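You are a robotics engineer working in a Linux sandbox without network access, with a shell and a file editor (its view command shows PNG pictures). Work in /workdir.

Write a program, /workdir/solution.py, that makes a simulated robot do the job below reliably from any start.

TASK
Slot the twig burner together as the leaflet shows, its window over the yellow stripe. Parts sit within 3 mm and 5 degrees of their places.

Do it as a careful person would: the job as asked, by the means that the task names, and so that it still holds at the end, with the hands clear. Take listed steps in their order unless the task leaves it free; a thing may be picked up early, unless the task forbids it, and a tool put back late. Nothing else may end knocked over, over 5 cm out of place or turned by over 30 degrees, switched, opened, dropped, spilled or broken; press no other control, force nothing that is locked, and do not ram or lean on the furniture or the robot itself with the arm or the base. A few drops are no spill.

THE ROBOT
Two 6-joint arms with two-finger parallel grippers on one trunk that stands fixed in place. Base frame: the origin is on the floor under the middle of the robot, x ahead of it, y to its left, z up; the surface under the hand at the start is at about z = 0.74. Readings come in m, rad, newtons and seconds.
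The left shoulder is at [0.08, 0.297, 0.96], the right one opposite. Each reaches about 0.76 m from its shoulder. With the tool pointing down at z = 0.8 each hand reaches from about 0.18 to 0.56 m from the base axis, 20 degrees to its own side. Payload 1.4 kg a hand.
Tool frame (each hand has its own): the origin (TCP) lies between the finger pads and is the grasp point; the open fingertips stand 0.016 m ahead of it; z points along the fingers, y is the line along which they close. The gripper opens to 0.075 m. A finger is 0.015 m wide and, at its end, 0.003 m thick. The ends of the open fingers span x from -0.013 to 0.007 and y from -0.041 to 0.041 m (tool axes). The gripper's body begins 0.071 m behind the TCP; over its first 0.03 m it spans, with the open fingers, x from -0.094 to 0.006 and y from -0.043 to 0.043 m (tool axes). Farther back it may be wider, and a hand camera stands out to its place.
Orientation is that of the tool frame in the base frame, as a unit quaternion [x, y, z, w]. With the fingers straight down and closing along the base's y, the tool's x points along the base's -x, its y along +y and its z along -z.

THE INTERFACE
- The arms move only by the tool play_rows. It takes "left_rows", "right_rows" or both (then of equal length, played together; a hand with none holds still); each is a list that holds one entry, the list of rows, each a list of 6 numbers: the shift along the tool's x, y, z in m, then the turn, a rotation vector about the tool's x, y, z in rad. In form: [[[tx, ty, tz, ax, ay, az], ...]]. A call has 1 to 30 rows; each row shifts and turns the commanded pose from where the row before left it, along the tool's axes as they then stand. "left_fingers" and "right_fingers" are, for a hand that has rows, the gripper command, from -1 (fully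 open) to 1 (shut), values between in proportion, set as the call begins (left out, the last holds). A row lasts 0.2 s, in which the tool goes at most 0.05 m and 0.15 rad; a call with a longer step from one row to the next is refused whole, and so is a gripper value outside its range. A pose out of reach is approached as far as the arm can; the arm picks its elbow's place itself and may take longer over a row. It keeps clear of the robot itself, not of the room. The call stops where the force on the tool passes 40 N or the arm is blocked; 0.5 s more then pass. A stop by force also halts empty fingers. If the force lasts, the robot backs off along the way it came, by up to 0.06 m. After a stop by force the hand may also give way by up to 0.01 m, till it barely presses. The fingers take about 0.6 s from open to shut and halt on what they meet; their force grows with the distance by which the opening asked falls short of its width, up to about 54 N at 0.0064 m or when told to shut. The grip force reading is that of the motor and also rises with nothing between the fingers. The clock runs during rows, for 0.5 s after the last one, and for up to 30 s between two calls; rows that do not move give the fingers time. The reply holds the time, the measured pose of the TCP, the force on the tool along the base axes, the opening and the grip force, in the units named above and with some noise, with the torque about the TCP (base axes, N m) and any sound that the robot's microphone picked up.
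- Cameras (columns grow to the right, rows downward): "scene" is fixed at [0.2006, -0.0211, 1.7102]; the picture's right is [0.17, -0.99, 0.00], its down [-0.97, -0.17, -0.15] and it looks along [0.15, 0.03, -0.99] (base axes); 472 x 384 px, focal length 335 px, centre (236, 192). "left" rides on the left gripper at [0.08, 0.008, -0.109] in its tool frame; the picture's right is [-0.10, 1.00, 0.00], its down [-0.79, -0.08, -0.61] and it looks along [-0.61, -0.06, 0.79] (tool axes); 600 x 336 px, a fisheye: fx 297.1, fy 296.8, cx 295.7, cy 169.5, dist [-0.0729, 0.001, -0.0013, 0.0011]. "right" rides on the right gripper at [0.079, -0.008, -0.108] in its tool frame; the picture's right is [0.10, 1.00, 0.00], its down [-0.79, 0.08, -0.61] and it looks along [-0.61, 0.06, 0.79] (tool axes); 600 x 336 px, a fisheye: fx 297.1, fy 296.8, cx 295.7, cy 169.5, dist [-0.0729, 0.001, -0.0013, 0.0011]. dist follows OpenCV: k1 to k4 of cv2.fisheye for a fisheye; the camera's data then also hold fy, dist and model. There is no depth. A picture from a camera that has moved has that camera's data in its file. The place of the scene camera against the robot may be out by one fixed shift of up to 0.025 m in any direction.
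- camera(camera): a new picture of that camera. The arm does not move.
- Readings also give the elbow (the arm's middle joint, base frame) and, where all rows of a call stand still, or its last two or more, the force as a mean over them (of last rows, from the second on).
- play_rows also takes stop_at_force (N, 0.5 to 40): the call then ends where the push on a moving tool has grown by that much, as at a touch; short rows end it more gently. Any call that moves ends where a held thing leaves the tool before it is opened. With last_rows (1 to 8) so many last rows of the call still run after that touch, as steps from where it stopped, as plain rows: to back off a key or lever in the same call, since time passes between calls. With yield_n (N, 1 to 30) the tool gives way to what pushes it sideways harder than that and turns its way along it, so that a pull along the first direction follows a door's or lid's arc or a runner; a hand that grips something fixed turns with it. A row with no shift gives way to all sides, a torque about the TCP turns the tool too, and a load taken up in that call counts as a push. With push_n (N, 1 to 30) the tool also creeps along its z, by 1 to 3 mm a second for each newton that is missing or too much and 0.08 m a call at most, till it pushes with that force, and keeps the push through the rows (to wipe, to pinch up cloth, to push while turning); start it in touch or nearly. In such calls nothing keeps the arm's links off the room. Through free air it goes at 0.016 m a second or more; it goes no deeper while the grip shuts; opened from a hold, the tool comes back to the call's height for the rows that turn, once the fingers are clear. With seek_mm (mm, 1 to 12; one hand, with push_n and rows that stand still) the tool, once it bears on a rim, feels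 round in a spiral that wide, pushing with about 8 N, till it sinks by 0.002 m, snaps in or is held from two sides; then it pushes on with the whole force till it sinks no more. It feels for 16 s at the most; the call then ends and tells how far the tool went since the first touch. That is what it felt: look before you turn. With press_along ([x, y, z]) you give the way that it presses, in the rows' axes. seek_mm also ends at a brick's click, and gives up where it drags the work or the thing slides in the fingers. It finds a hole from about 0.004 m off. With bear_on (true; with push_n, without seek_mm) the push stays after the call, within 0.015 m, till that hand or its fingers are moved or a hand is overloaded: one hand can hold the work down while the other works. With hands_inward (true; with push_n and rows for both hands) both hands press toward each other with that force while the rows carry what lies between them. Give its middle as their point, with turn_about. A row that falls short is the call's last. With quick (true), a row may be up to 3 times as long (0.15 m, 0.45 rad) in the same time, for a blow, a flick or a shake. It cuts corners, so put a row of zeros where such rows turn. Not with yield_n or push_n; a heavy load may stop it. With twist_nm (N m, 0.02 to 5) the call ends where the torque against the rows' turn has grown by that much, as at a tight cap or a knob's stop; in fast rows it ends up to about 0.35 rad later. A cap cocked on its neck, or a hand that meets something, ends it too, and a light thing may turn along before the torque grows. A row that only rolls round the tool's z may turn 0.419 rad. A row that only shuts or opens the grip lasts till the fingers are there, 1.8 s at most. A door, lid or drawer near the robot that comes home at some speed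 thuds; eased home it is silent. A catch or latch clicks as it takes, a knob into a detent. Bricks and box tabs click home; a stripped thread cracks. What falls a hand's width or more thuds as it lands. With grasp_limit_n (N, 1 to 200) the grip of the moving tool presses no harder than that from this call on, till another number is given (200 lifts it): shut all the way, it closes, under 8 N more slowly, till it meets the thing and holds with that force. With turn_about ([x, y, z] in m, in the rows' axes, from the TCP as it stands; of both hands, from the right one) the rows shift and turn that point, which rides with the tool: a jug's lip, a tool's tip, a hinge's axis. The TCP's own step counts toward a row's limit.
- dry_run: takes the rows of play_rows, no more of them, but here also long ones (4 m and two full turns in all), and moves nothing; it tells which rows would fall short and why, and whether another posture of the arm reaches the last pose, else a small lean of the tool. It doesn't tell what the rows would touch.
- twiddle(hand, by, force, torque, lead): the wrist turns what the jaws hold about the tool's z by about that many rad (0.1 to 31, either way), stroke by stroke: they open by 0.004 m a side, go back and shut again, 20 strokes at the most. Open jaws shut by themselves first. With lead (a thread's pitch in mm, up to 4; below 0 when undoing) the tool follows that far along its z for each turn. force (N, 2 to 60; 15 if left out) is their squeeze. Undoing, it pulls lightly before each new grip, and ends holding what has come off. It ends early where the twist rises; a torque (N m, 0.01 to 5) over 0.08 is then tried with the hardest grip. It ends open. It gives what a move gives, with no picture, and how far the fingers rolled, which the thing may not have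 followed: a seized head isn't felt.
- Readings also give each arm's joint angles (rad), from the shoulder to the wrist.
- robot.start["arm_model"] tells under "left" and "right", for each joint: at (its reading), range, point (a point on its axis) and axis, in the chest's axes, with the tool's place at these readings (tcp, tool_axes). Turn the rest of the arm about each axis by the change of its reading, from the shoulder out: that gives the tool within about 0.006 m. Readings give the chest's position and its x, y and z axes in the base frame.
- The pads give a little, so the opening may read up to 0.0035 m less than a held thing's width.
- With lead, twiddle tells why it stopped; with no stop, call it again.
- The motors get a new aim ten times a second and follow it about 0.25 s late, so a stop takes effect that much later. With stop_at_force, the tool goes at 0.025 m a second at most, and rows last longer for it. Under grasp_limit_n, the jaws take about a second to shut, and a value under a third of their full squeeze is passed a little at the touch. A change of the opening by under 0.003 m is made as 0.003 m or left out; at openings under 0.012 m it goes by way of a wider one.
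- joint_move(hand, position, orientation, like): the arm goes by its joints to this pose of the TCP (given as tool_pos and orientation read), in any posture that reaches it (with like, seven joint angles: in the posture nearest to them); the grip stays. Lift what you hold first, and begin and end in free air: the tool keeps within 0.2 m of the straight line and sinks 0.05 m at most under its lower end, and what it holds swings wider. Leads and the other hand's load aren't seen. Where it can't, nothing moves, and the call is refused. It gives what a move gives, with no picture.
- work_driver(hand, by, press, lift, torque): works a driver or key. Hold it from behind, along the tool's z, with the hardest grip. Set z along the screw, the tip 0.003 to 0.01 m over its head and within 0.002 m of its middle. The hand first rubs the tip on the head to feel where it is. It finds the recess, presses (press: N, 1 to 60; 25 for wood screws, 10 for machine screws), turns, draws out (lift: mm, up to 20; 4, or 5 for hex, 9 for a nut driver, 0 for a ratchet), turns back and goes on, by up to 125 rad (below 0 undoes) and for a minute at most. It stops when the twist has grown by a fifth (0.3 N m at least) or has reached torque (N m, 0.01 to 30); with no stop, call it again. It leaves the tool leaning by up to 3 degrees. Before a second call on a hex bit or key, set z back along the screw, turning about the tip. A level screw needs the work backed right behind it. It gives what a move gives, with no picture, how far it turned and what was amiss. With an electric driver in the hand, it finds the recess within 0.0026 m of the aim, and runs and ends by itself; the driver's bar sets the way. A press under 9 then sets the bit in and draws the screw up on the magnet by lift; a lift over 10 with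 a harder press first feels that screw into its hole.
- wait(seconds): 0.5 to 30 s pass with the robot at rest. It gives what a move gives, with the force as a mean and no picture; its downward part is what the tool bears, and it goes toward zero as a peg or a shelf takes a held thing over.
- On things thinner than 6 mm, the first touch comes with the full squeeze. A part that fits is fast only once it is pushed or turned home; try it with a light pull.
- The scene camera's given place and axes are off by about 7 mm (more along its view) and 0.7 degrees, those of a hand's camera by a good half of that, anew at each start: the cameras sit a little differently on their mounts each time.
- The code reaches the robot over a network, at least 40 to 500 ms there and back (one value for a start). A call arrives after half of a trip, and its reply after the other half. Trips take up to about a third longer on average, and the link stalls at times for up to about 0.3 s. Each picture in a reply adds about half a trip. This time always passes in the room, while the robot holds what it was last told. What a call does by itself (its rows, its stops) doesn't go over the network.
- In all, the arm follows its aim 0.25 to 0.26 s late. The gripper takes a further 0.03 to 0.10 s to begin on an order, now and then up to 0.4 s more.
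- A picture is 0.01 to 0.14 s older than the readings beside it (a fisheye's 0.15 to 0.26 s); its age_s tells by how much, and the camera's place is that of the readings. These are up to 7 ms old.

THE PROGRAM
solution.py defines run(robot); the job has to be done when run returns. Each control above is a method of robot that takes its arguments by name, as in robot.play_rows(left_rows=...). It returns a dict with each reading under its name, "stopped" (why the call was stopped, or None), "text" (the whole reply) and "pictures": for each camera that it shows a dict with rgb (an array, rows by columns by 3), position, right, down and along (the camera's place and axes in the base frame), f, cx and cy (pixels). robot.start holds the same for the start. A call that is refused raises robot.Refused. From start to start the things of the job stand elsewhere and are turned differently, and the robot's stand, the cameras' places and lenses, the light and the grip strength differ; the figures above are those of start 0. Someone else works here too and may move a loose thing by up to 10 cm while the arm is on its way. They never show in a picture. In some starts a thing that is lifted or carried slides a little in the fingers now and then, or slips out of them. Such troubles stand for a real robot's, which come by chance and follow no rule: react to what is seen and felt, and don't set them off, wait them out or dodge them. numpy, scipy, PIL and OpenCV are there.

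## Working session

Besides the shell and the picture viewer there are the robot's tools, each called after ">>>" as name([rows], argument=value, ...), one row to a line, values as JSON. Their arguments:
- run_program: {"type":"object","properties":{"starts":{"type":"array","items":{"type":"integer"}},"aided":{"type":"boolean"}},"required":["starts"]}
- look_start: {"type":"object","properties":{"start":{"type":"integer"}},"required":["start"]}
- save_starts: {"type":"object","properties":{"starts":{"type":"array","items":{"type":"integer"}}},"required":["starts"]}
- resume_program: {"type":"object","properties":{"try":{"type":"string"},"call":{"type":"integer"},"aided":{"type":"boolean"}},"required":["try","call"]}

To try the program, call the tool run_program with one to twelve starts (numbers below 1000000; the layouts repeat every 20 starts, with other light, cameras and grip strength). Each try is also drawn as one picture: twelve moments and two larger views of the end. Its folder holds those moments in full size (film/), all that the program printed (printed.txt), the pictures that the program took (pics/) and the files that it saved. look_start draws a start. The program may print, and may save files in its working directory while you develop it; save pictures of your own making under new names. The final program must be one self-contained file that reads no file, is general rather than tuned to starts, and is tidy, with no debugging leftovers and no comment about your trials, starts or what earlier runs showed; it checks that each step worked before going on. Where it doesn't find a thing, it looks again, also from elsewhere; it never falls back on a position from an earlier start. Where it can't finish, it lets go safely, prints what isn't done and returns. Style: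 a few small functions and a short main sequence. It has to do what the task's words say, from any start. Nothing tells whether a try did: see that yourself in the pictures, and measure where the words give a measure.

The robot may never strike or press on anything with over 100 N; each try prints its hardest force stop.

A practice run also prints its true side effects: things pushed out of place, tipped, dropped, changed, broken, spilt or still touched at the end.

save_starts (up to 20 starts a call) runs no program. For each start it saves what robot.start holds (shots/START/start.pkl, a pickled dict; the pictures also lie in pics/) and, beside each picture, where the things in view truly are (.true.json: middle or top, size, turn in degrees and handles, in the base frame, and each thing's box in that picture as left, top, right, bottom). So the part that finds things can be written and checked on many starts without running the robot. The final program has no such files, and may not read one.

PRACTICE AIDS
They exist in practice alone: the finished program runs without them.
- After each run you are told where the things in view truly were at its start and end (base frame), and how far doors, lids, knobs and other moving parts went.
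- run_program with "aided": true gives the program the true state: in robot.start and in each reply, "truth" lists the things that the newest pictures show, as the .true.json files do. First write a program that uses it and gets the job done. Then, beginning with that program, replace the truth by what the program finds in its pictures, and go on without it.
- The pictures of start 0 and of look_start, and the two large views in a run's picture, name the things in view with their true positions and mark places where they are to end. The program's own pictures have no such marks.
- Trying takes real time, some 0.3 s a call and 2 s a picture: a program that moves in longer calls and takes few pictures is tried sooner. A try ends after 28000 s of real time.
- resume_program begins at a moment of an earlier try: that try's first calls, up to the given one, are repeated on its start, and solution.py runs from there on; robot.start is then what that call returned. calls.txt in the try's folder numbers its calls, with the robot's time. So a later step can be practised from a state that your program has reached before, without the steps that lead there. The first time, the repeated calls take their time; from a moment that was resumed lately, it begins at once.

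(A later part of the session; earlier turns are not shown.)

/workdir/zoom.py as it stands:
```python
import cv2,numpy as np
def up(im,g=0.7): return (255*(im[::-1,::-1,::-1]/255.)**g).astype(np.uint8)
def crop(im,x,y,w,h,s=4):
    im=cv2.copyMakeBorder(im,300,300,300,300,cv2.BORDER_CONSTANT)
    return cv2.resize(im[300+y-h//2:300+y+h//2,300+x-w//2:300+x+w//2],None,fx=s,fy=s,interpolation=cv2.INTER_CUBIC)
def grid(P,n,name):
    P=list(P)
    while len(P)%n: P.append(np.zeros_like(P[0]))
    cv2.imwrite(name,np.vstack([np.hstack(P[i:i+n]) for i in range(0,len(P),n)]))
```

```bash
cd /workdir && awk '/mark pick right side/,/mark pick plain/' runs/051_start171/log.txt | grep -v '^$' | cut -c1-200 | head -90
```

```text
== mark pick right side plate call 232
  grip left (0, 15, 0, 0, 0.0, 0.0)
look 61 l | plate comb ok n36 q0.80 d2.2/0.1 | right side plate ok n154 q0.76 d0.9/0.1 
  grip left (0, 15, 0, 0, 0.0, 0.0)
look 62 l | foot plate ok n19 q0.80 d1.4/0.1 | plate comb ok n61 q0.80 d1.7/0.2 | right side plate ok n115 q0.67 d0.7/0.4 
look 63 l | foot plate ok n23 q0.81 d1.1/0.1 | plate comb ok n67 q0.81 d0.2/0.0 | right side plate ok n146 q0.70 d0.5/0.2 
look 64 l | foot plate ok n27 q0.81 d0.7/0.1 | plate comb ok n80 q0.81 d0.2/0.0 | right side plate ok n152 q0.73 d0.8/0.2 
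  > gripped off [ 70.8 268.2   1.1] [ 0.1 -0.1  6.4] sd [1.  0.6 0.4] [0.2 0.2 0.2] F [ 0.3 -0.2  0.1] w 0.0026 lag [-0.5 -1.2 -0.8] tcp in part [  0.5   0.6 129.9] call 247
look 65 l | foot plate ok n16 q0.85 d0.3/0.0 | plate comb ok n55 q0.80 d0.3/0.1 | right side plate ok n103 q0.79 d0.8/0.3 
  > lifted off [ 68.8 270.2  46.7] [-0.   0.1  6.6] sd [2.7 0.7 1. ] [0.2 1.  0.3] F [ 0.5  0.4 -3.2] w 0.0026 lag [ -5.3  -0.8 -12.3] tcp in part [  0.7  -0.  129.6] call 250
look 66 l | foot plate ok n44 q0.78 d0.8/0.1 | right side plate ok n103 q0.74 d0.4/0.0 
== mark fit right side plate call 253
look 67 r | foot plate ok n152 q0.78 d2.0/0.3 | right side plate ok n130 q0.75 d1.9/0.2 | fire grate ok n46 q0.72 d0.2/0.0 | left liner ok n36 q0.80 d0.6/0.3 
look 68 l | foot plate ok n42 q0.81 d0.4/0.0 | right side plate ok n102 q0.74 d0.0/0.0 | fire grate ok n151 q0.59 d0.5/0.2 | left liner ok n64 q0.84 d0.1/0.2 | right liner ok n63 q0.82 d0.3/0.2 
     [-3.  -3.  -3.5  5.   4. ] [-3.8 -2.3  0.7]
     [-3.  -3.  -3.9  5.   4.   0.   6. ] [-3.7 -2.   0.6]
     [-3.  -3.  -4.3  5.   4.   0.  12. ] [-3.1 -0.9  0.4]
     [-3.  -3.  -4.7  5.   4.   0.  18. ] [-3.1  0.7  0.2]
     [-3.  -3.  -5.1  5.   4.   0.  24. ] [-1.3  3.8 -3.1]
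     [-3  0 -9  5  4  0  3] [-2.6  1.4 -3.3]
     [ 0.   0.  -8.   5.   4.  13.5  4. ] [-0.9  2.2 -3. ]
     [ 0.   0.  -8.   5.   4.  16.9  4. ] [ 3.   2.  -3.4]
     [  0.   0. -16.] [ 2.2  2.4 -7.2]
look 69 l | foot plate ok n51 q0.69 d2.0/0.2 | right side plate ok n93 q0.72 d0.3/0.1 
look 70 r | foot plate ok n117 q0.79 d0.6/0.1 | right side plate ok n122 q0.77 d0.7/0.3 
  > tried off [-0.7 -1.1  0. ] [-0.7 -0.1  0. ] sd [0.4 0.2 0.3] [0.1 0.2 0.2] F [ 0.9 -0.3  5.2] w 0.0026 lag [-5.9  2.7  7.7] tcp in part [  1.4   0.  128.7] call 275
look 71 r | foot plate ok n117 q0.77 d0.1/0.0 | right side plate ok n116 q0.79 d0.4/6.0 
look 72 l | foot plate ok n17 q0.73 d0.8/0.1 | right side plate ok n111 q0.65 d1.0/0.9 
  > left off [-0.7 -0.3  0.3] [ 6.  -0.   0.1] sd [0.4 0.4 0.3] [0.3 0.2 0.2] F [0.  0.1 0.7] w 0.0156 lag [-1.2  0.3 -2.5] tcp in part [  0.1  20.3 172. ] call 280
== mark pick left side plate call 281
  grip left (0, 15, 0, 0, 0.0, 0.0)
look 73 l | foot plate ok n71 q0.58 d1.7/0.2 | plate comb ok n79 q0.70 d0.7/0.2 | left side plate ok n155 q0.76 d0.4/0.3 
  grip left (0, 15, 0, 0, 0.0, 0.0)
look 74 l | foot plate ok n13 q0.56 d0.2/0.0 | plate comb ok n129 q0.69 d0.4/0.2 | left side plate ok n129 q0.73 d0.1/0.3 
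look 75 l | foot plate ok n17 q0.83 d0.3/0.0 | plate comb ok n133 q0.77 d0.5/0.2 | left side plate ok n147 q0.74 d0.6/0.2 
look 76 l | foot plate ok n23 q0.79 d0.3/0.0 | plate comb ok n121 q0.77 d0.4/0.2 | left side plate ok n149 q0.77 d0.9/0.3 
  > gripped off [ 74.8 136.2   1.2] [ 0.1 -0.1  6.3] sd [0.9 0.5 0.4] [0.2 0.2 0.2] F [-0.3  0.1  0.7] w 0.0026 lag [0.2 0.5 3.6] tcp in part [ -1.3   0.3 128.9] call 293
look 77 l | foot plate ok n12 q0.72 d1.4/0.2 | plate comb ok n118 q0.73 d1.7/0.3 | left side plate ok n105 q0.72 d1.1/0.2 
  > lifted off [ 74.4 138.1  47.4] [0.3 0.  6.2] sd [2.6 0.8 1. ] [0.2 0.9 0.3] F [ 4.5 -0.6 -1.8] w 0.0026 lag [ -4.    2.2 -12.3] tcp in part [ -0.7   0.  128.8] call 297
look 78 l | foot plate ok n53 q0.80 d1.7/0.2 | left side plate ok n103 q0.76 d0.5/0.1 
== mark fit left side plate call 300
look 79 r | foot plate ok n142 q0.76 d1.8/0.3 | left side plate ok n152 q0.74 d0.7/0.2 | fire grate ok n123 q0.70 d0.2/0.1 | left liner ok n74 q0.82 d0.5/0.6 | right liner ok n28 q0.85 d0.1/0.4 | righ
look 80 l | foot plate ok n62 q0.79 d0.1/0.0 | left side plate ok n102 q0.76 d0.0/0.0 | fire grate ok n152 q0.53 d0.3/0.1 | left liner ok n67 q0.82 d0.2/0.2 | right liner ok n75 q0.84 d0.3/0.1 | right
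     [-3.  -3.  -3.5  5.   4. ] [-4.8 -4.4  0.5]
     [-3.  -3.  -3.9  5.   4.   0.   6. ] [-5.  -3.3  0.4]
     [-3.  -3.  -4.3  5.   4.   0.  12. ] [-5.5 -2.6  0.4]
     [-3.  -3.  -4.7  5.   4.   0.  18. ] [-6.1  2.7 -0.2]
     [-3.  -3.  -5.1  5.   4.   0.  24. ] [-6.6  3.5 -0.6]
     [-3  0 -9  5  4  0  3] [-6.1  0.6 -3. ]
     [ 0.   0.  -8.   5.   4.  13.5  4. ] [-0.  -0.4 -2.9]
     [  0.   0. -16.] [ 0.7 -0.1 -6.7]
look 81 l | foot plate ok n52 q0.74 d0.7/0.1 | left side plate ok n100 q0.72 d0.1/0.0 
look 82 r | foot plate ok n138 q0.74 d0.2/0.1 | left side plate ok n125 q0.68 d0.3/0.0 
  > tried off [-0.  -0.4  0. ] [-0.2  0.4  0.2] sd [0.6 0.2 0.4] [0.1 0.3 0.2] F [ 0.5 -0.4  2.7] w 0.0026 lag [-10.6   4.9   1.8] tcp in part [ -0.4   0.  128.2] call 320
look 83 r | foot plate ok n138 q0.74 d0.0/0.0 | left side plate ok n127 q0.69 d0.5/5.5 
look 84 l | foot plate ok n43 q0.71 d0.8/0.1 | left side plate ok n106 q0.66 d0.4/0.5 
  > left off [-0.3 -0.3 -0.2] [-6.2  0.6 -0.2] sd [0.6 0.3 0.4] [0.2 0.3 0.2] F [ 0.6 -0.9 -0.6] w 0.0156 lag [ 0.1 -0.4 -3.4] tcp in part [ -1.7 -17.8 171.2] call 325
look 85 l 
  * shifted foot plate
| foot plate ok n87 q0.71 d18.7/0.7 SLID0.59 | left liner NO n19 q0.16 d0.0/0.0 | right liner NO n74 q0.35 d0.0/0.0 
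look 86 l | foot plate ok n59 q0.51 d0.7/0.4 | left liner ok n48 q0.52 d1.2/13.0 | right liner NO n59 q0.37 d0.0/0.0 
look 87 l | foot plate NO n33 q0.44 d0.0/0.0 | left liner NO n26 q0.43 d0.0/0.0 | right liner NO n52 q0.43 d0.0/0.0 
  liner tops [ 29.2 -29.2]
== mark pick plain plate call 332
== mark pick right side plate call 857
  grip left (0, 15, 0, 0, 0.0, 0.0)
look 207 l | right side plate NO n112 q0.29 d0.0/0.0 
look 208 l | right side plate NO n137 q0.32 d0.0/0.0 
look 209 l | foot plate ok n169 q0.55 d6.4/0.5 
  guesses [40.6 37.4 34.5] 180 0.4062443703715702 [417.   27.3 751.9  -8.7   0.8   1.7]
look 210 l | plate comb ok n150 q0.72 d0.5/0.0 
  guesses [32.5 28.7 26.1 25.4 20.8 18. ] 173 0.32535270298481667 [491.9 259.1 746.4   0.5  -3.2   5.4]
look 211 l | foot plate ok n144 q0.57 d0.3/0.0 
  guesses [45.5 44.2 43.1 42.6 42.3 42.3 42.1 41.6 41.6 41.3] 142 0.45479706850572854 [418.8  75.1 755.  -11.1   0.7 -14.8]
look 212 l | foot plate ok n144 q0.57 d1.4/0.2 
  guesses [78.7 77.6 77.4 77.4 77.3 77.  76.9 76.5 74.9 72.5] 95 0.7760827122945636 [384.7  23.5 758.7  94.6  -5.4  -6.3]
look 213 l | foot plate ok n32 q0.60 d0.5/0.1 | right side plate ok n132 q0.76 d2.2/0.6 
  * setback no hand reaches both the right side plate and its place
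look 214 l | foot plate ok n73 q0.74 d1.3/0.3 | right liner ok n80 q0.84 d0.8/7.9 | left liner ok n59 q0.84 d0.8/7.8 
look 215 r | foot plate ok n117 q0.78 d4.2/0.2 | right liner ok n89 q0.84 d0.2/0.1 | left liner ok n58 q0.86 d0.3/0.2 
  > inspected off [ 0.4  0.3 -0.2] [-7.8  0.   0.4] sd [0.6 0.7 0.7] [0.4 0.3 0.3] F [ 0.9 -0.5  0.5] w 0.0749 lag [ 0.3  0.4 -0.7] tcp in part [-124.1 -554.8  180.6] call 880
  > inspected off [ 0.7  0.1 -0.7] [-7.8 -0.1  0.1] sd [0.7 0.3 0.8] [0.2 0.3 0.2] F [ 0.9 -0.5  0.5] w 0.0749 lag [ 0.3  0.4 -0.7] tcp in part [-121.6 -483.3  191.5] call 880
== mark pick right side plate call 880
  * setback no hand reaches both the right side plate and its place
look 216 l | foot plate ok n82 q0.75 d0.2/0.0 | right liner ok n75 q0.85 d0.8/7.9 | left liner ok n56 q0.83 d0.9/7.8 
look 217 r | foot plate ok n132 q0.72 d0.5/0.1 | right liner ok n76 q0.84 d0.3/0.1 | left liner ok n50 q0.82 d0.3/0.1 
  > inspected off [ 0.6  0.4 -0.4] [-7.8  0.   0.3] sd [0.6 0.9 0.7] [0.5 0.3 0.4] F [ 1.1 -0.5  0.8] w 0.0749 lag [ 0.3  0.1 -0.1] tcp in part [-124.5 -555.4  181.9] call 886
  > inspected off [ 0.4 -0.2 -0.6] [-7.8 -0.   0.2] sd [0.6 0.6 0.6] [0.3 0.3 0.3] F [ 1.1 -0.5  0.8] w 0.0749 lag [ 0.3  0.1 -0.1] tcp in part [-123.1 -483.5  191.4] call 886
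== mark pick right side plate call 886
  * setback no hand reaches both the right side plate and its place
```

```bash
cd /workdir && python3 show.py 051_start171 84 85 86 87 s=1.5 n=2; grep -c shifted runs/051*/log.txt
```

```text
runs/051_start171/log.txt:2
runs/051_start172/log.txt:0
runs/051_start173/log.txt:0
runs/051_start174/log.txt:0
runs/051_start175/log.txt:0
runs/051_start176/log.txt:0
runs/051_start177/log.txt:0
runs/051_start178/log.txt:0
runs/051_start179/log.txt:0
runs/051_start180/log.txt:0
runs/051_start181/log.txt:0
runs/051_start182/log.txt:0
```

View /workdir/view/a.png

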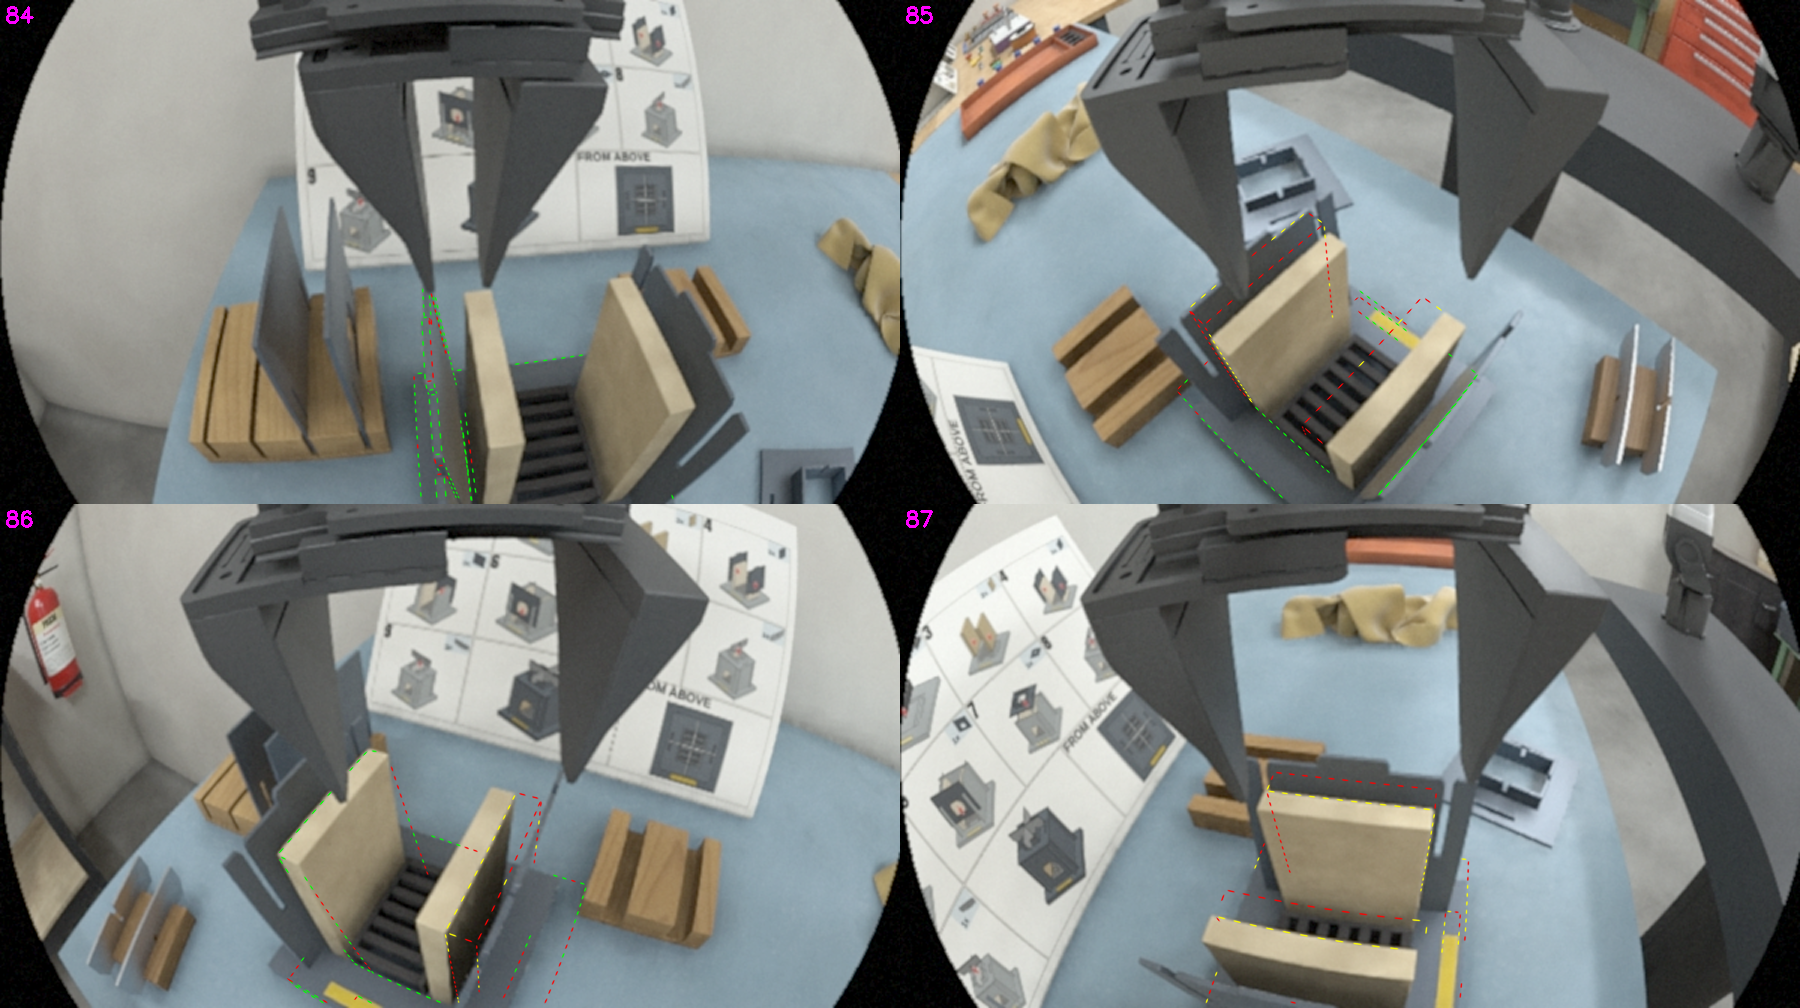

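```bash
cd /workdir && grep -v '^$' runs/051_start172/log.txt | sed -n '/mark pick fire/,$p' | cut -c1-200 | head -34; echo; grep -v '^$' runs/051_start181/log.txt | sed -n '/mark pick fire/,$p' | cut -c1-200 | head -50
```

```text
== mark pick fire grate call 31
  grip right (180, 15, 0, 0, 0.4, 0.0)
look 13 r | foot plate ok n205 q0.82 d12.5/0.9 | fire grate ok n247 q0.68 d1.6/0.5 
  grip right (180, 15, 0, 0, 0.7, 0.0)
look 14 r | fire grate ok n270 q0.70 d5.2/0.6 
look 15 r | fire grate ok n254 q0.69 d0.1/0.1 
look 16 r | foot plate ok n18 q0.86 d1.1/0.1 | fire grate ok n236 q0.70 d0.6/0.2 
  > gripped off [-146.9   30.4   -4.1] [ 0.  -0.1 -7.7] sd [0.3 0.4 0.3] [0.1 0.1 0.2] F [ 0.1 -0.1  0.3] w 0.0516 lag [1.2 0.5 1.8] tcp in part [ 2.8  1.7 28.7] call 52
look 17 r | fire grate ok n230 q0.76 d0.8/0.4 
  > lifted off [-146.1   30.8   26.9] [ 0.3  0.1 -8.1] sd [0.9 1.1 1. ] [0.3 0.3 0.2] F [-0.3 -1.8 -2.3] w 0.0516 lag [-2.5 -3.3 -9.2] tcp in part [ 1.9 -0.  29. ] call 55
  ! 56 play_rows stopped in row 5 (right hand): the held thing left the tool; the commanded pose is now the measured one
  * slip fire grate [282.8  92.6 825.2]
== mark slip fire grate call 59
look 18 s 
  search scene fire grate 0.57 [277.5 132.5  15. ]
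look 19 l 
  bearing left fire grate 0.38 0.46 227
look 20 s 
  search scene fire grate 0.36 [277.5 132.5  15. ]
look 21 l 
  bearing left fire grate 0.38 0.49 225
look 22 l 
  search left fire grate 0.22 [ 482.5 -332.5   45. ]
look 23 r 
  search right fire grate 0.22 [ 492.5 -335.    50. ]
look 24 l 
  search left fire grate 0.23 [ 475.  -317.5   45. ]
look 25 r 
  search right fire grate 0.25 [230. 115.  15.]
look 26 l 
  search left fire grate 0.23 [ 485.  -322.5   40. ]
look 27 r 
  search right fire grate 0.21 [ 500.  -342.5   50. ]
look 28 l 

== mark pick fire grate call 31
  grip left (0, -10, 0, 0, 0.1, 0.0)
look 13 l | foot plate ok n246 q0.78 d2.4/0.4 | fire grate ok n269 q0.73 d1.1/0.5 
  grip left (0, -15, 0, 0, 0.0, 0.0)
look 14 l | foot plate ok n164 q0.84 d1.1/0.2 | fire grate ok n280 q0.66 d0.3/0.1 
look 15 l | foot plate ok n152 q0.85 d0.8/0.1 | fire grate ok n283 q0.68 d0.1/0.0 
look 16 l | foot plate ok n148 q0.84 d0.7/0.1 | fire grate ok n281 q0.69 d0.2/0.1 
  > gripped off [-139.1   25.2   -4.2] [ 0. -0. 49.] sd [0.3 0.3 0.3] [0.1 0.1 0.2] F [0.2 0.  0.8] w 0.0517 lag [ 0.5 -0.3  1. ] tcp in part [ 1.   0.7 27.3] call 44
look 17 l | foot plate ok n154 q0.84 d0.6/0.1 | fire grate ok n280 q0.67 d0.5/0.8 
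  > lifted off [-139.8   26.3   25.6] [-0.2  0.3 48.8] sd [0.4 0.3 0.5] [0.3 0.4 0.2] F [ 0.4  0.4 -4.3] w 0.0517 lag [-1.7  2.7 -4.2] tcp in part [ 1.1 -0.  27.2] call 47
  ! 48 play_rows stopped in row 5 (left hand): the held thing left the tool; the commanded pose is now the measured one
  * slip fire grate [279.6 144.  807.8]
== mark slip fire grate call 51
look 18 s 
  search scene fire grate 0.49 [265. 155.  40.]
look 19 l 
  bearing left fire grate 0.5 0.62 232
| fire grate ok n272 q0.60 d0.3/0.2   grip left (0, -5, 0, 0, 0.0, 0.0)
look 20 l | foot plate ok n242 q0.76 d0.4/0.1 | fire grate ok n266 q0.56 d1.3/3.3 
  grip left (0, -5, 0, 0, 0.0, 0.0)
look 21 l | foot plate ok n202 q0.81 d0.4/0.1 | fire grate NO n281 q0.47 d0.0/0.0 
look 22 l 
  search left fire grate 0.24 [262.5 152.5  40. ]
look 23 r 
  search right fire grate 0.44 [255. 150.  45.]
look 24 l 
  bearing left fire grate 0.47 0.61 216
| fire grate ok n260 q0.61 d0.2/0.0   grip left (180, 15, 0, 11, 0.7, 0.0)
look 25 l | foot plate ok n256 q0.78 d0.9/0.1 | fire grate ok n260 q0.51 d2.1/0.0 
  grip left (180, 15, 0, 11, 0.8, 0.0)
look 26 l | foot plate ok n143 q0.77 d0.3/0.1 | fire grate NO n248 q0.34 d0.0/0.0 
look 27 s 
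  search scene fire grate 0.5 [265. 155.  40.]
look 28 l 
  bearing left fire grate 0.5 0.56 232
| fire grate ok n273 q0.57 d0.1/0.3   grip left (0, 0, 0, 11, 0.6, 0.0)
look 29 l | foot plate ok n257 q0.77 d0.3/0.0 | fire grate ok n261 q0.50 d1.1/2.0 
  grip left (0, 5, 15, 0, 0.5, 0.0)
look 30 l | foot plate ok n220 q0.82 d0.7/0.1 | fire grate NO n281 q0.42 d0.0/0.0 
look 31 l 
  search left fire grate 0.38 [262.5 152.5  40. ]
look 32 l 
  bearing left fire grate 0.51 0.62 232
| fire grate ok n273 q0.60 d0.2/0.1   grip left (0, -15, 0, 0, 0.0, 0.0)
look 33 l | foot plate ok n212 q0.81 d0.6/0.1 | fire grate NO n264 q0.44 d0.0/0.0 
look 34 l | foot plate ok n254 q0.79 d0.8/0.1 | fire grate NO n258 q0.38 d0.0/0.0 
look 35 s 
  search scene fire grate 0.5 [265. 155.  40.]
look 36 l 
  bearing left fire grate 0.49 0.59 232
```

```bash
cd /workdir && python3 show.py 051_start172 19 21 s=1.5 n=2 raw=1 && cp view/a.png view/b.png && python3 show.py 051_start181 20 21 s=1.5 n=2 && python3 -c "
import cv2,numpy as np
cv2.imwrite('/workdir/view/a.png',np.vstack([cv2.imread('/workdir/view/b.png'),cv2.imread('/workdir/view/a.png')]))"
```

```text
(no output)
```

View /workdir/view/a.png

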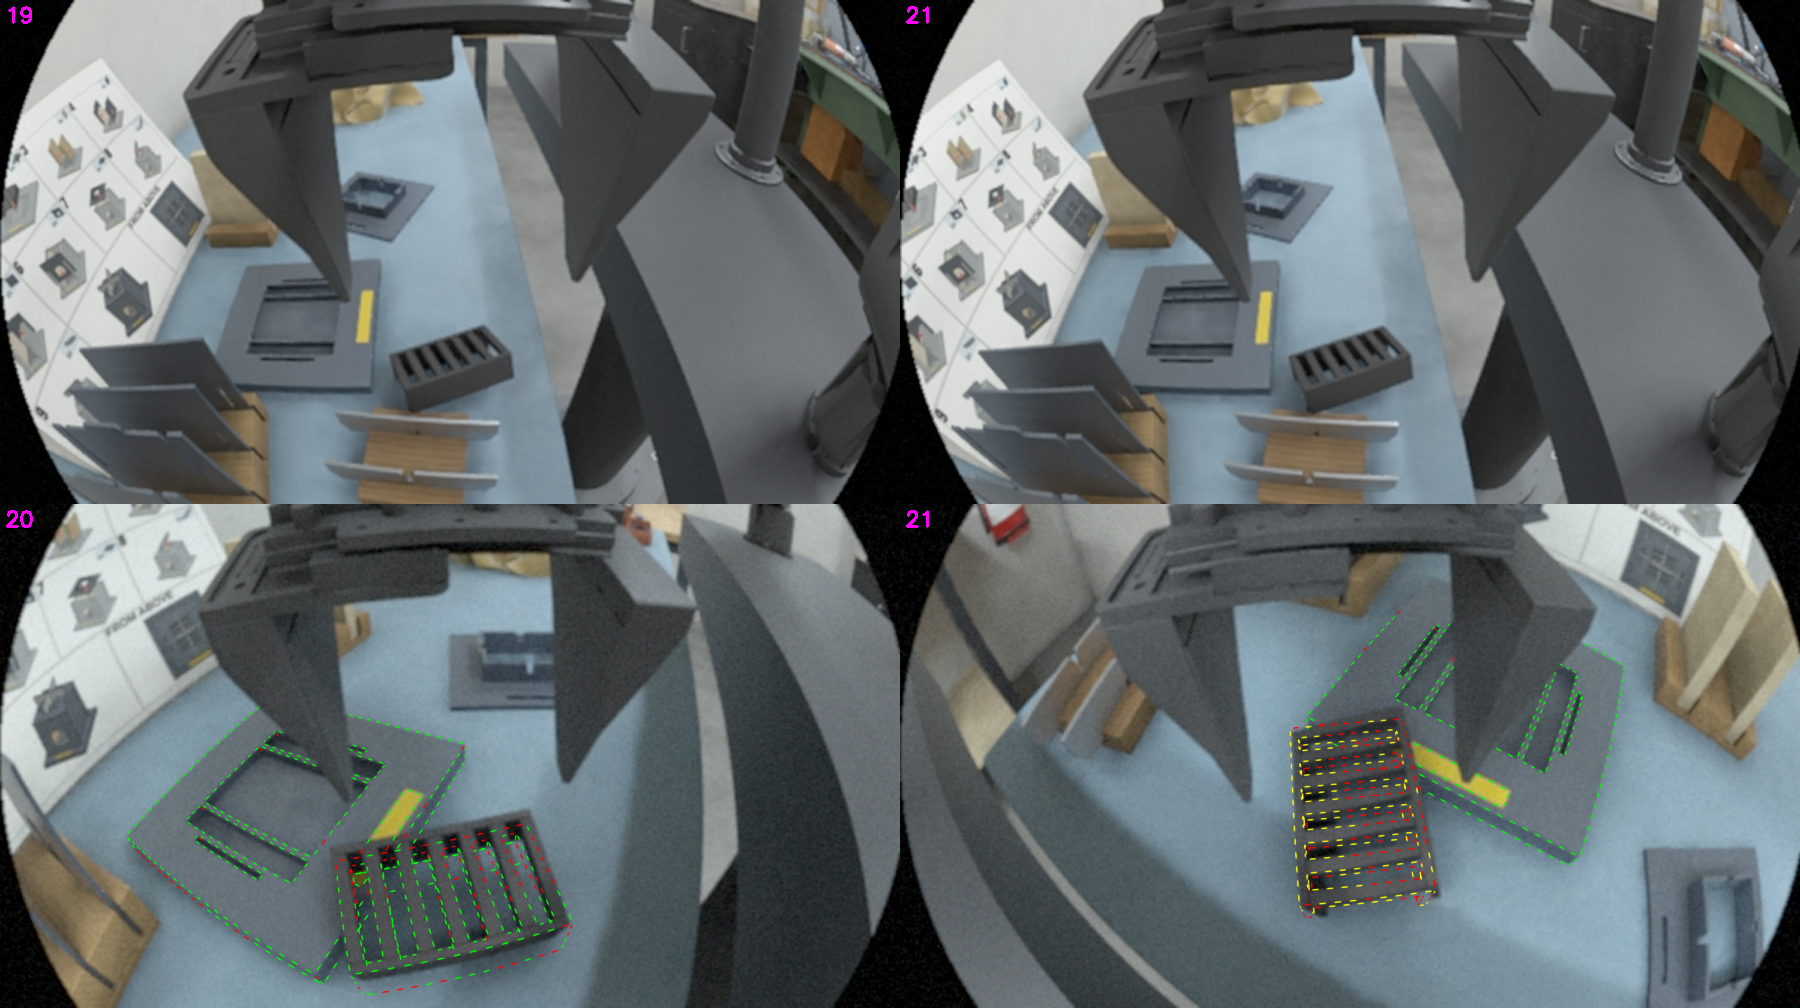

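```bash
cd /workdir && ls && wc -l src/*.py && cat src/50_bench.py
```

```text
bs.py
build.py
cal.pkl
dev.py
devtail.py
e1.py
e2.py
e3.py
e4.py
e5.py
e6.py
e7.py
e8.py
e9.py
ed.py
exp1.py
exp2.py
exp3.py
exp4.py
exp5.py
exp6.py
exp_motion.py
fa
footfits.pkl
fs.py
geo0.py
lay.py
lay_t.py
lg
lib0.py
names.py
pics
plot.py
rect.py
res.py
res2.py
res3.py
res4.py
res5.py
runs
shots
show.py
sm
solution.py
src
src_026
src_028
src_032
src_034b
src_043
src_045
src_047
st.py
start0
t1.py
t10.py
t11.py
t12.py
t13.py
t14.py
t15.py
t16.py
t17.py
t18.py
t19.py
t2.py
t20.py
t21.py
t22.py
t23.py
t24.py
t25.py
t26.py
t27.py
t28.py
t29.py
t3.py
t30.py
t31.py
t32.py
t33.py
t34.py
t35.py
t36.py
t37.py
t38.py
t39.py
t4.py
t40.py
t41.py
t42.py
t43.py
t44.py
t45.py
t46.py
t47.py
t48.py
t49.py
t5.py
t50.py
t51.py
t6.py
t7.py
t8.py
t9.py
view
zoom.py
   79 src/00_head.py
   72 src/10_shape.py
   63 src/15_parts.py
  110 src/20_picture.py
   99 src/30_belief.py
   84 src/35_part.py
  214 src/40_arm.py
  204 src/50_bench.py
   94 src/55_search.py
  161 src/60_plan.py
  210 src/65_fitting.py
  396 src/70_job.py
 1786 total


# ---------------------------------------------------------------- looking

SIGHT_FLOOR = np.diag(doubt(0.08, 0.04) ** 2)
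SLIDE = doubt((1, 0.03, 1), (0.03, 0.85, 0.03))  # the ways in which a part can slide between the pads

Match = namedtuple('Match', 'place firm quality count')


class Deck:
    """The robot's deck, as a thing that may hide what lies beyond and below its front edge."""

    @staticmethod
    def hides(eye, points):
        ahead, _, up = np.array([0.175, 0, 0.866]) - eye
        return (ahead > 0) & ((points - eye) @ (up, 0, -ahead) > 0)


class Overhead(Body):
    """The fixed camera."""
    side = 'scene'

    def camera(self):
        return self.pose, self.slopes()


def relative(eye, body):
    """The believed pose of a body, or of a tool, in a camera's frame, and its slopes."""
    camera, slopes = eye.camera()
    place = body.tool if body is eye else body.pose
    return inverse(camera) @ place, adjoint(inverse(place)) @ (body.slopes() - slopes)


class Bench:
    """The robot and the things before it."""

    def __init__(self, robot):
        self.robot, self.belief, self.rng = robot, Belief(), np.random.default_rng(1)
        self.arms = [Arm(robot, self.belief, side) for side in ('left', 'right')]
        self.foot = Body(self.belief, 'foot plate', foot_shape(), stripe=STRIPE)
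        self.parts = make_parts(self.belief, self.foot)
        self.combs = make_combs(self.belief, self.parts)
        self.leaflet = Body(self.belief, 'leaflet', Shape(block(0, 100, -240, 240, 0, 297), piece=200))
        self.overhead = Overhead(self.belief, 'scene camera', None)
        self.overhead.put(Picture(robot.start['pictures']['scene']).given, doubt(17, 0.7))
        self.wary, self.surveyed = True, False
        self.lenses = {arm: Picture(robot.start['pictures'][arm.side]) for arm in self.arms}

    @property
    def bodies(self):
        return [body for body in [self.foot, self.leaflet] + self.combs + self.parts if body.place is not None]

    def other(self, arm):
        return self.arms[1 - self.arms.index(arm)]

    def covers(self, camera, but):
        """The shapes that may hide something, with their poses in the camera's frame."""
        back = inverse(camera)
        return ([(body.shape, back @ body.pose) for body in self.bodies if body not in but]
                + [(arm.shape, back @ arm.tool) for arm in self.arms if arm not in but])

    def riders(self, base):
        return [part for part in self.parts if part.berth and part.berth.base is base]

    def whole(self, base):
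        """The shape of a thing together with the parts that stand in it."""
        return Shape(base.shape.faces + [[carry(part.berth.place, loop * MM) / MM for loop in face]
                                         for part in self.riders(base) for face in part.shape.faces])

    def rack(self, base):
        """Believes the parts that stand in a comb or on the foot plate to be at their places in it."""
        for part in self.riders(base):
            part.put(part.berth.place, doubt((2 if base.wooden else 0.5, 0.4, 0.3), (0.8, 0.2, 0.3)), base)

    def jog(self, thing, shift):
        """Allows for a thing having slid on the table by about so many mm."""
        thing.loosen(doubt((shift, shift, 0), (0, 0, shift * 0.7)))
        self.rack(thing)

    def snap(self, eye):
        picture = Picture(self.robot.camera(camera=eye.side)['pictures'][eye.side])
        if eye in self.arms:
            eye.arrive(picture.given @ inverse(eye.mount), eye.angles)
        return picture

    def chart(self, picture, eye, but=()):
        cube = np.vstack([np.eye(3), -np.eye(3)])
        covers = [carry(body.pose, body.shape.a) for body in self.bodies if body not in but]
        covers += [ball[:3] + ball[3] * cube for arm in self.arms if arm is not eye for ball in arm.balls(arm.angles, arm.opening)]
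        return Chart(picture, eye.camera()[0], covers)

    def search(self, eye, things):
        """Looks for things all over a new picture, the plainest first, and returns those that seem to be there.
        `things` gives for each the spots where it has been looked for in vain."""
        def scan(thing):
            unfound = [body for other in things if other not in found for body in [other] + self.riders(other)]
            return self.chart(picture, eye, unfound).find(thing, self.whole(thing), things[thing])

        picture, found = self.snap(eye), []
        for thing in sorted(things, key=lambda thing: len(things) > 1 and -scan(thing).quality):
            rough = scan(thing)
            say('  search', eye.side, thing.name, round(float(rough.quality), 2), step_of(eye.camera()[0] @ rough.place)[[0, 1, 5]] * (1e3, 1e3, 1 / DEG))
            if rough.quality > 0.27:
                thing.put(eye.camera()[0] @ rough.place, doubt((60, 60, 0.2), (0.1, 0.1, 20)))
                self.belief.learn(lambda: relative(eye, thing), rough.place, rough.firm)
                self.rack(thing)
                found.append(thing)
        return found

    def take_bearing(self, arm, thing):
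        """Finds a thing that stands some way from where a hand's camera expects it; tells whether it was plainly seen."""
        picture = self.snap(arm)
        rough = self.chart(picture, arm, self.bodies).find(thing, self.whole(thing), anywhere=False)
        guesses = [rough._replace(place=rough.place @ pose(bars * GRATE_PITCH * MM * X)) for bars in (0, -1, 1)]
        match = max((self.match(picture, arm, thing, whole=True, rough=guess) for guess in guesses), key=lambda match: match.quality)
        say('  bearing', arm.side, thing.name, round(float(rough.quality), 2), round(float(match.quality), 2), match.count)
        return self.accept(match, arm, thing) and self.sight(picture, arm, thing, new=True)

    def match(self, picture, arm, body, slack=None, slide=0, whole=False, rough=None):
        """Lays a body, or the arm's own fingers, on a picture: its pose in the camera's frame, the information
        in that, the share of its edge pieces that were met and the number of those that should be seen."""
        (place, slopes), camera = relative(arm, body), arm.camera()[0]
        spread = self.belief.spread(slopes) + 4 * SIGHT_FLOOR
        if slack is not None:
            place, spread = place @ pose(-slide * Z), spread + body.slack(slack)
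        if rough:
            place, spread = rough.place, inverse(rough.firm + inverse(spread))
        shape = self.whole(body) if whole else body.shape
        covers = self.covers(camera, [body] + self.riders(body) * whole)
        for _ in range(4):
            edges = Edges(picture, shape, place, covers + [(shape, place)])
            if len(edges.index) < 12:
                return Match(place, None, 0, 0)
            edges.match(spread, self.rng)
            place = stepped(place, edges.step)
            spread = inverse(edges.firm / 60 + inverse(spread))
            if np.abs(edges.slope @ edges.step).max() < 1.5:
                break
        hidden = Deck.hides(camera[:3, 3], carry(camera @ place, shape.point[edges.index]))
        met = edges.met[~hidden | (edges.size[:, 0] > 0.03)]
        firm = np.linalg.solve(np.eye(6) + edges.firm @ SIGHT_FLOOR * (400 if whole else 1), edges.firm)
        return Match(place, firm, met.sum() / max(len(met), 1), len(met))

    def sight(self, picture, arm, body, new=False):
        """Learns from a picture where a body is. Tells whether it was there, or None if too little of it can be seen."""
        if self.riders(body) and self.belief.spread(relative(arm, body)[1])[0, 0] > (2.5 * MM) ** 2:
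            self.accept(self.match(picture, arm, body, whole=True), arm, body)
        match = self.match(picture, arm, body)
        if body is not arm and body.holder:
            match = self.slid(picture, arm, body, match)
        elif body is not arm and body.loose:
            match = self.shifted(picture, arm, body, match)
        return self.accept(match, arm, body, new)

    def slid(self, picture, arm, part, match):
        """The given match of a held part, or a plainly better one where the part has slid in the fingers."""
        slides = [self.match(picture, arm, part, 6 * SLIDE, slide) for slide in np.arange(0, part.hold, 9 * MM)]
        other = max(slides, key=lambda other: other.quality * (other.count > 25))
        if other.count > 25 and other.quality > max(match.quality + 0.1, 0.6):
            part.loosen(10 * SLIDE)
            return other
        return match

    def shifted(self, picture, arm, body, match):
        """The given match of a thing on the table, or a plainly better one where it or the arm is not as believed."""
        if match.count > 60 and match.quality < 0.72:
            other = self.match(picture, arm, body, doubt((10, 10, 0), (0, 0, 3)))
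            if other.count > 60 and other.quality > max(match.quality + 0.09, 0.6):
                say('  * shifted', body.name)
                self.jog(body, 10)
                arm.loosen(0.007)
                return other
        return match

    def accept(self, match, arm, body, new=False):
        """Half of a body's edges have to be met, and for a new find more than chance could add to that."""
        if match.count < 12 or match.quality < 0.5 + new * 0.9 / np.sqrt(match.count):
            return False if match.count > 30 else None
        self.belief.learn(lambda: relative(arm, body), match.place, match.firm)
        return True

    def look(self, arm, *bodies):
        """Takes a picture and sights the foot plate and these bodies; tells for each whether it was there."""
        picture = self.snap(arm)
        return {body: self.sight(picture, arm, body) for body in dict.fromkeys((self.foot,) + bodies)}

    def check_hold(self, arm, *eyes):
        """Sees how the held part now sits in the fingers."""
        arm.held.loosen(0.7 * SLIDE)
        for eye in (arm,) + eyes:
            self.look(eye, arm.held)

    def blur(self, arm, tool, bodies, focus):
        """How unsure the bodies' poses round a point would stay after a picture from this pose of the tool."""
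        camera = tool @ inverse(arm.tool) @ arm.camera()[0]
        covers = self.covers(camera, [arm]) + [(arm.shape, inverse(camera) @ tool), (Deck, inverse(camera))]
        total = 0
        for body in bodies:
            slope = Edges(self.lenses[arm], body.shape, inverse(camera) @ body.pose, covers).slope
            lever = adjoint(pose(-carry(inverse(body.pose), focus)))
            left = lever @ inverse(slope.T @ slope / 2 + np.diag(doubt(3, 3) ** -2)) @ lever.T
            total += np.diag(left) @ (1, 1, 0.5, 0.002, 0.002, 0.003)
        return np.sqrt(total)
```

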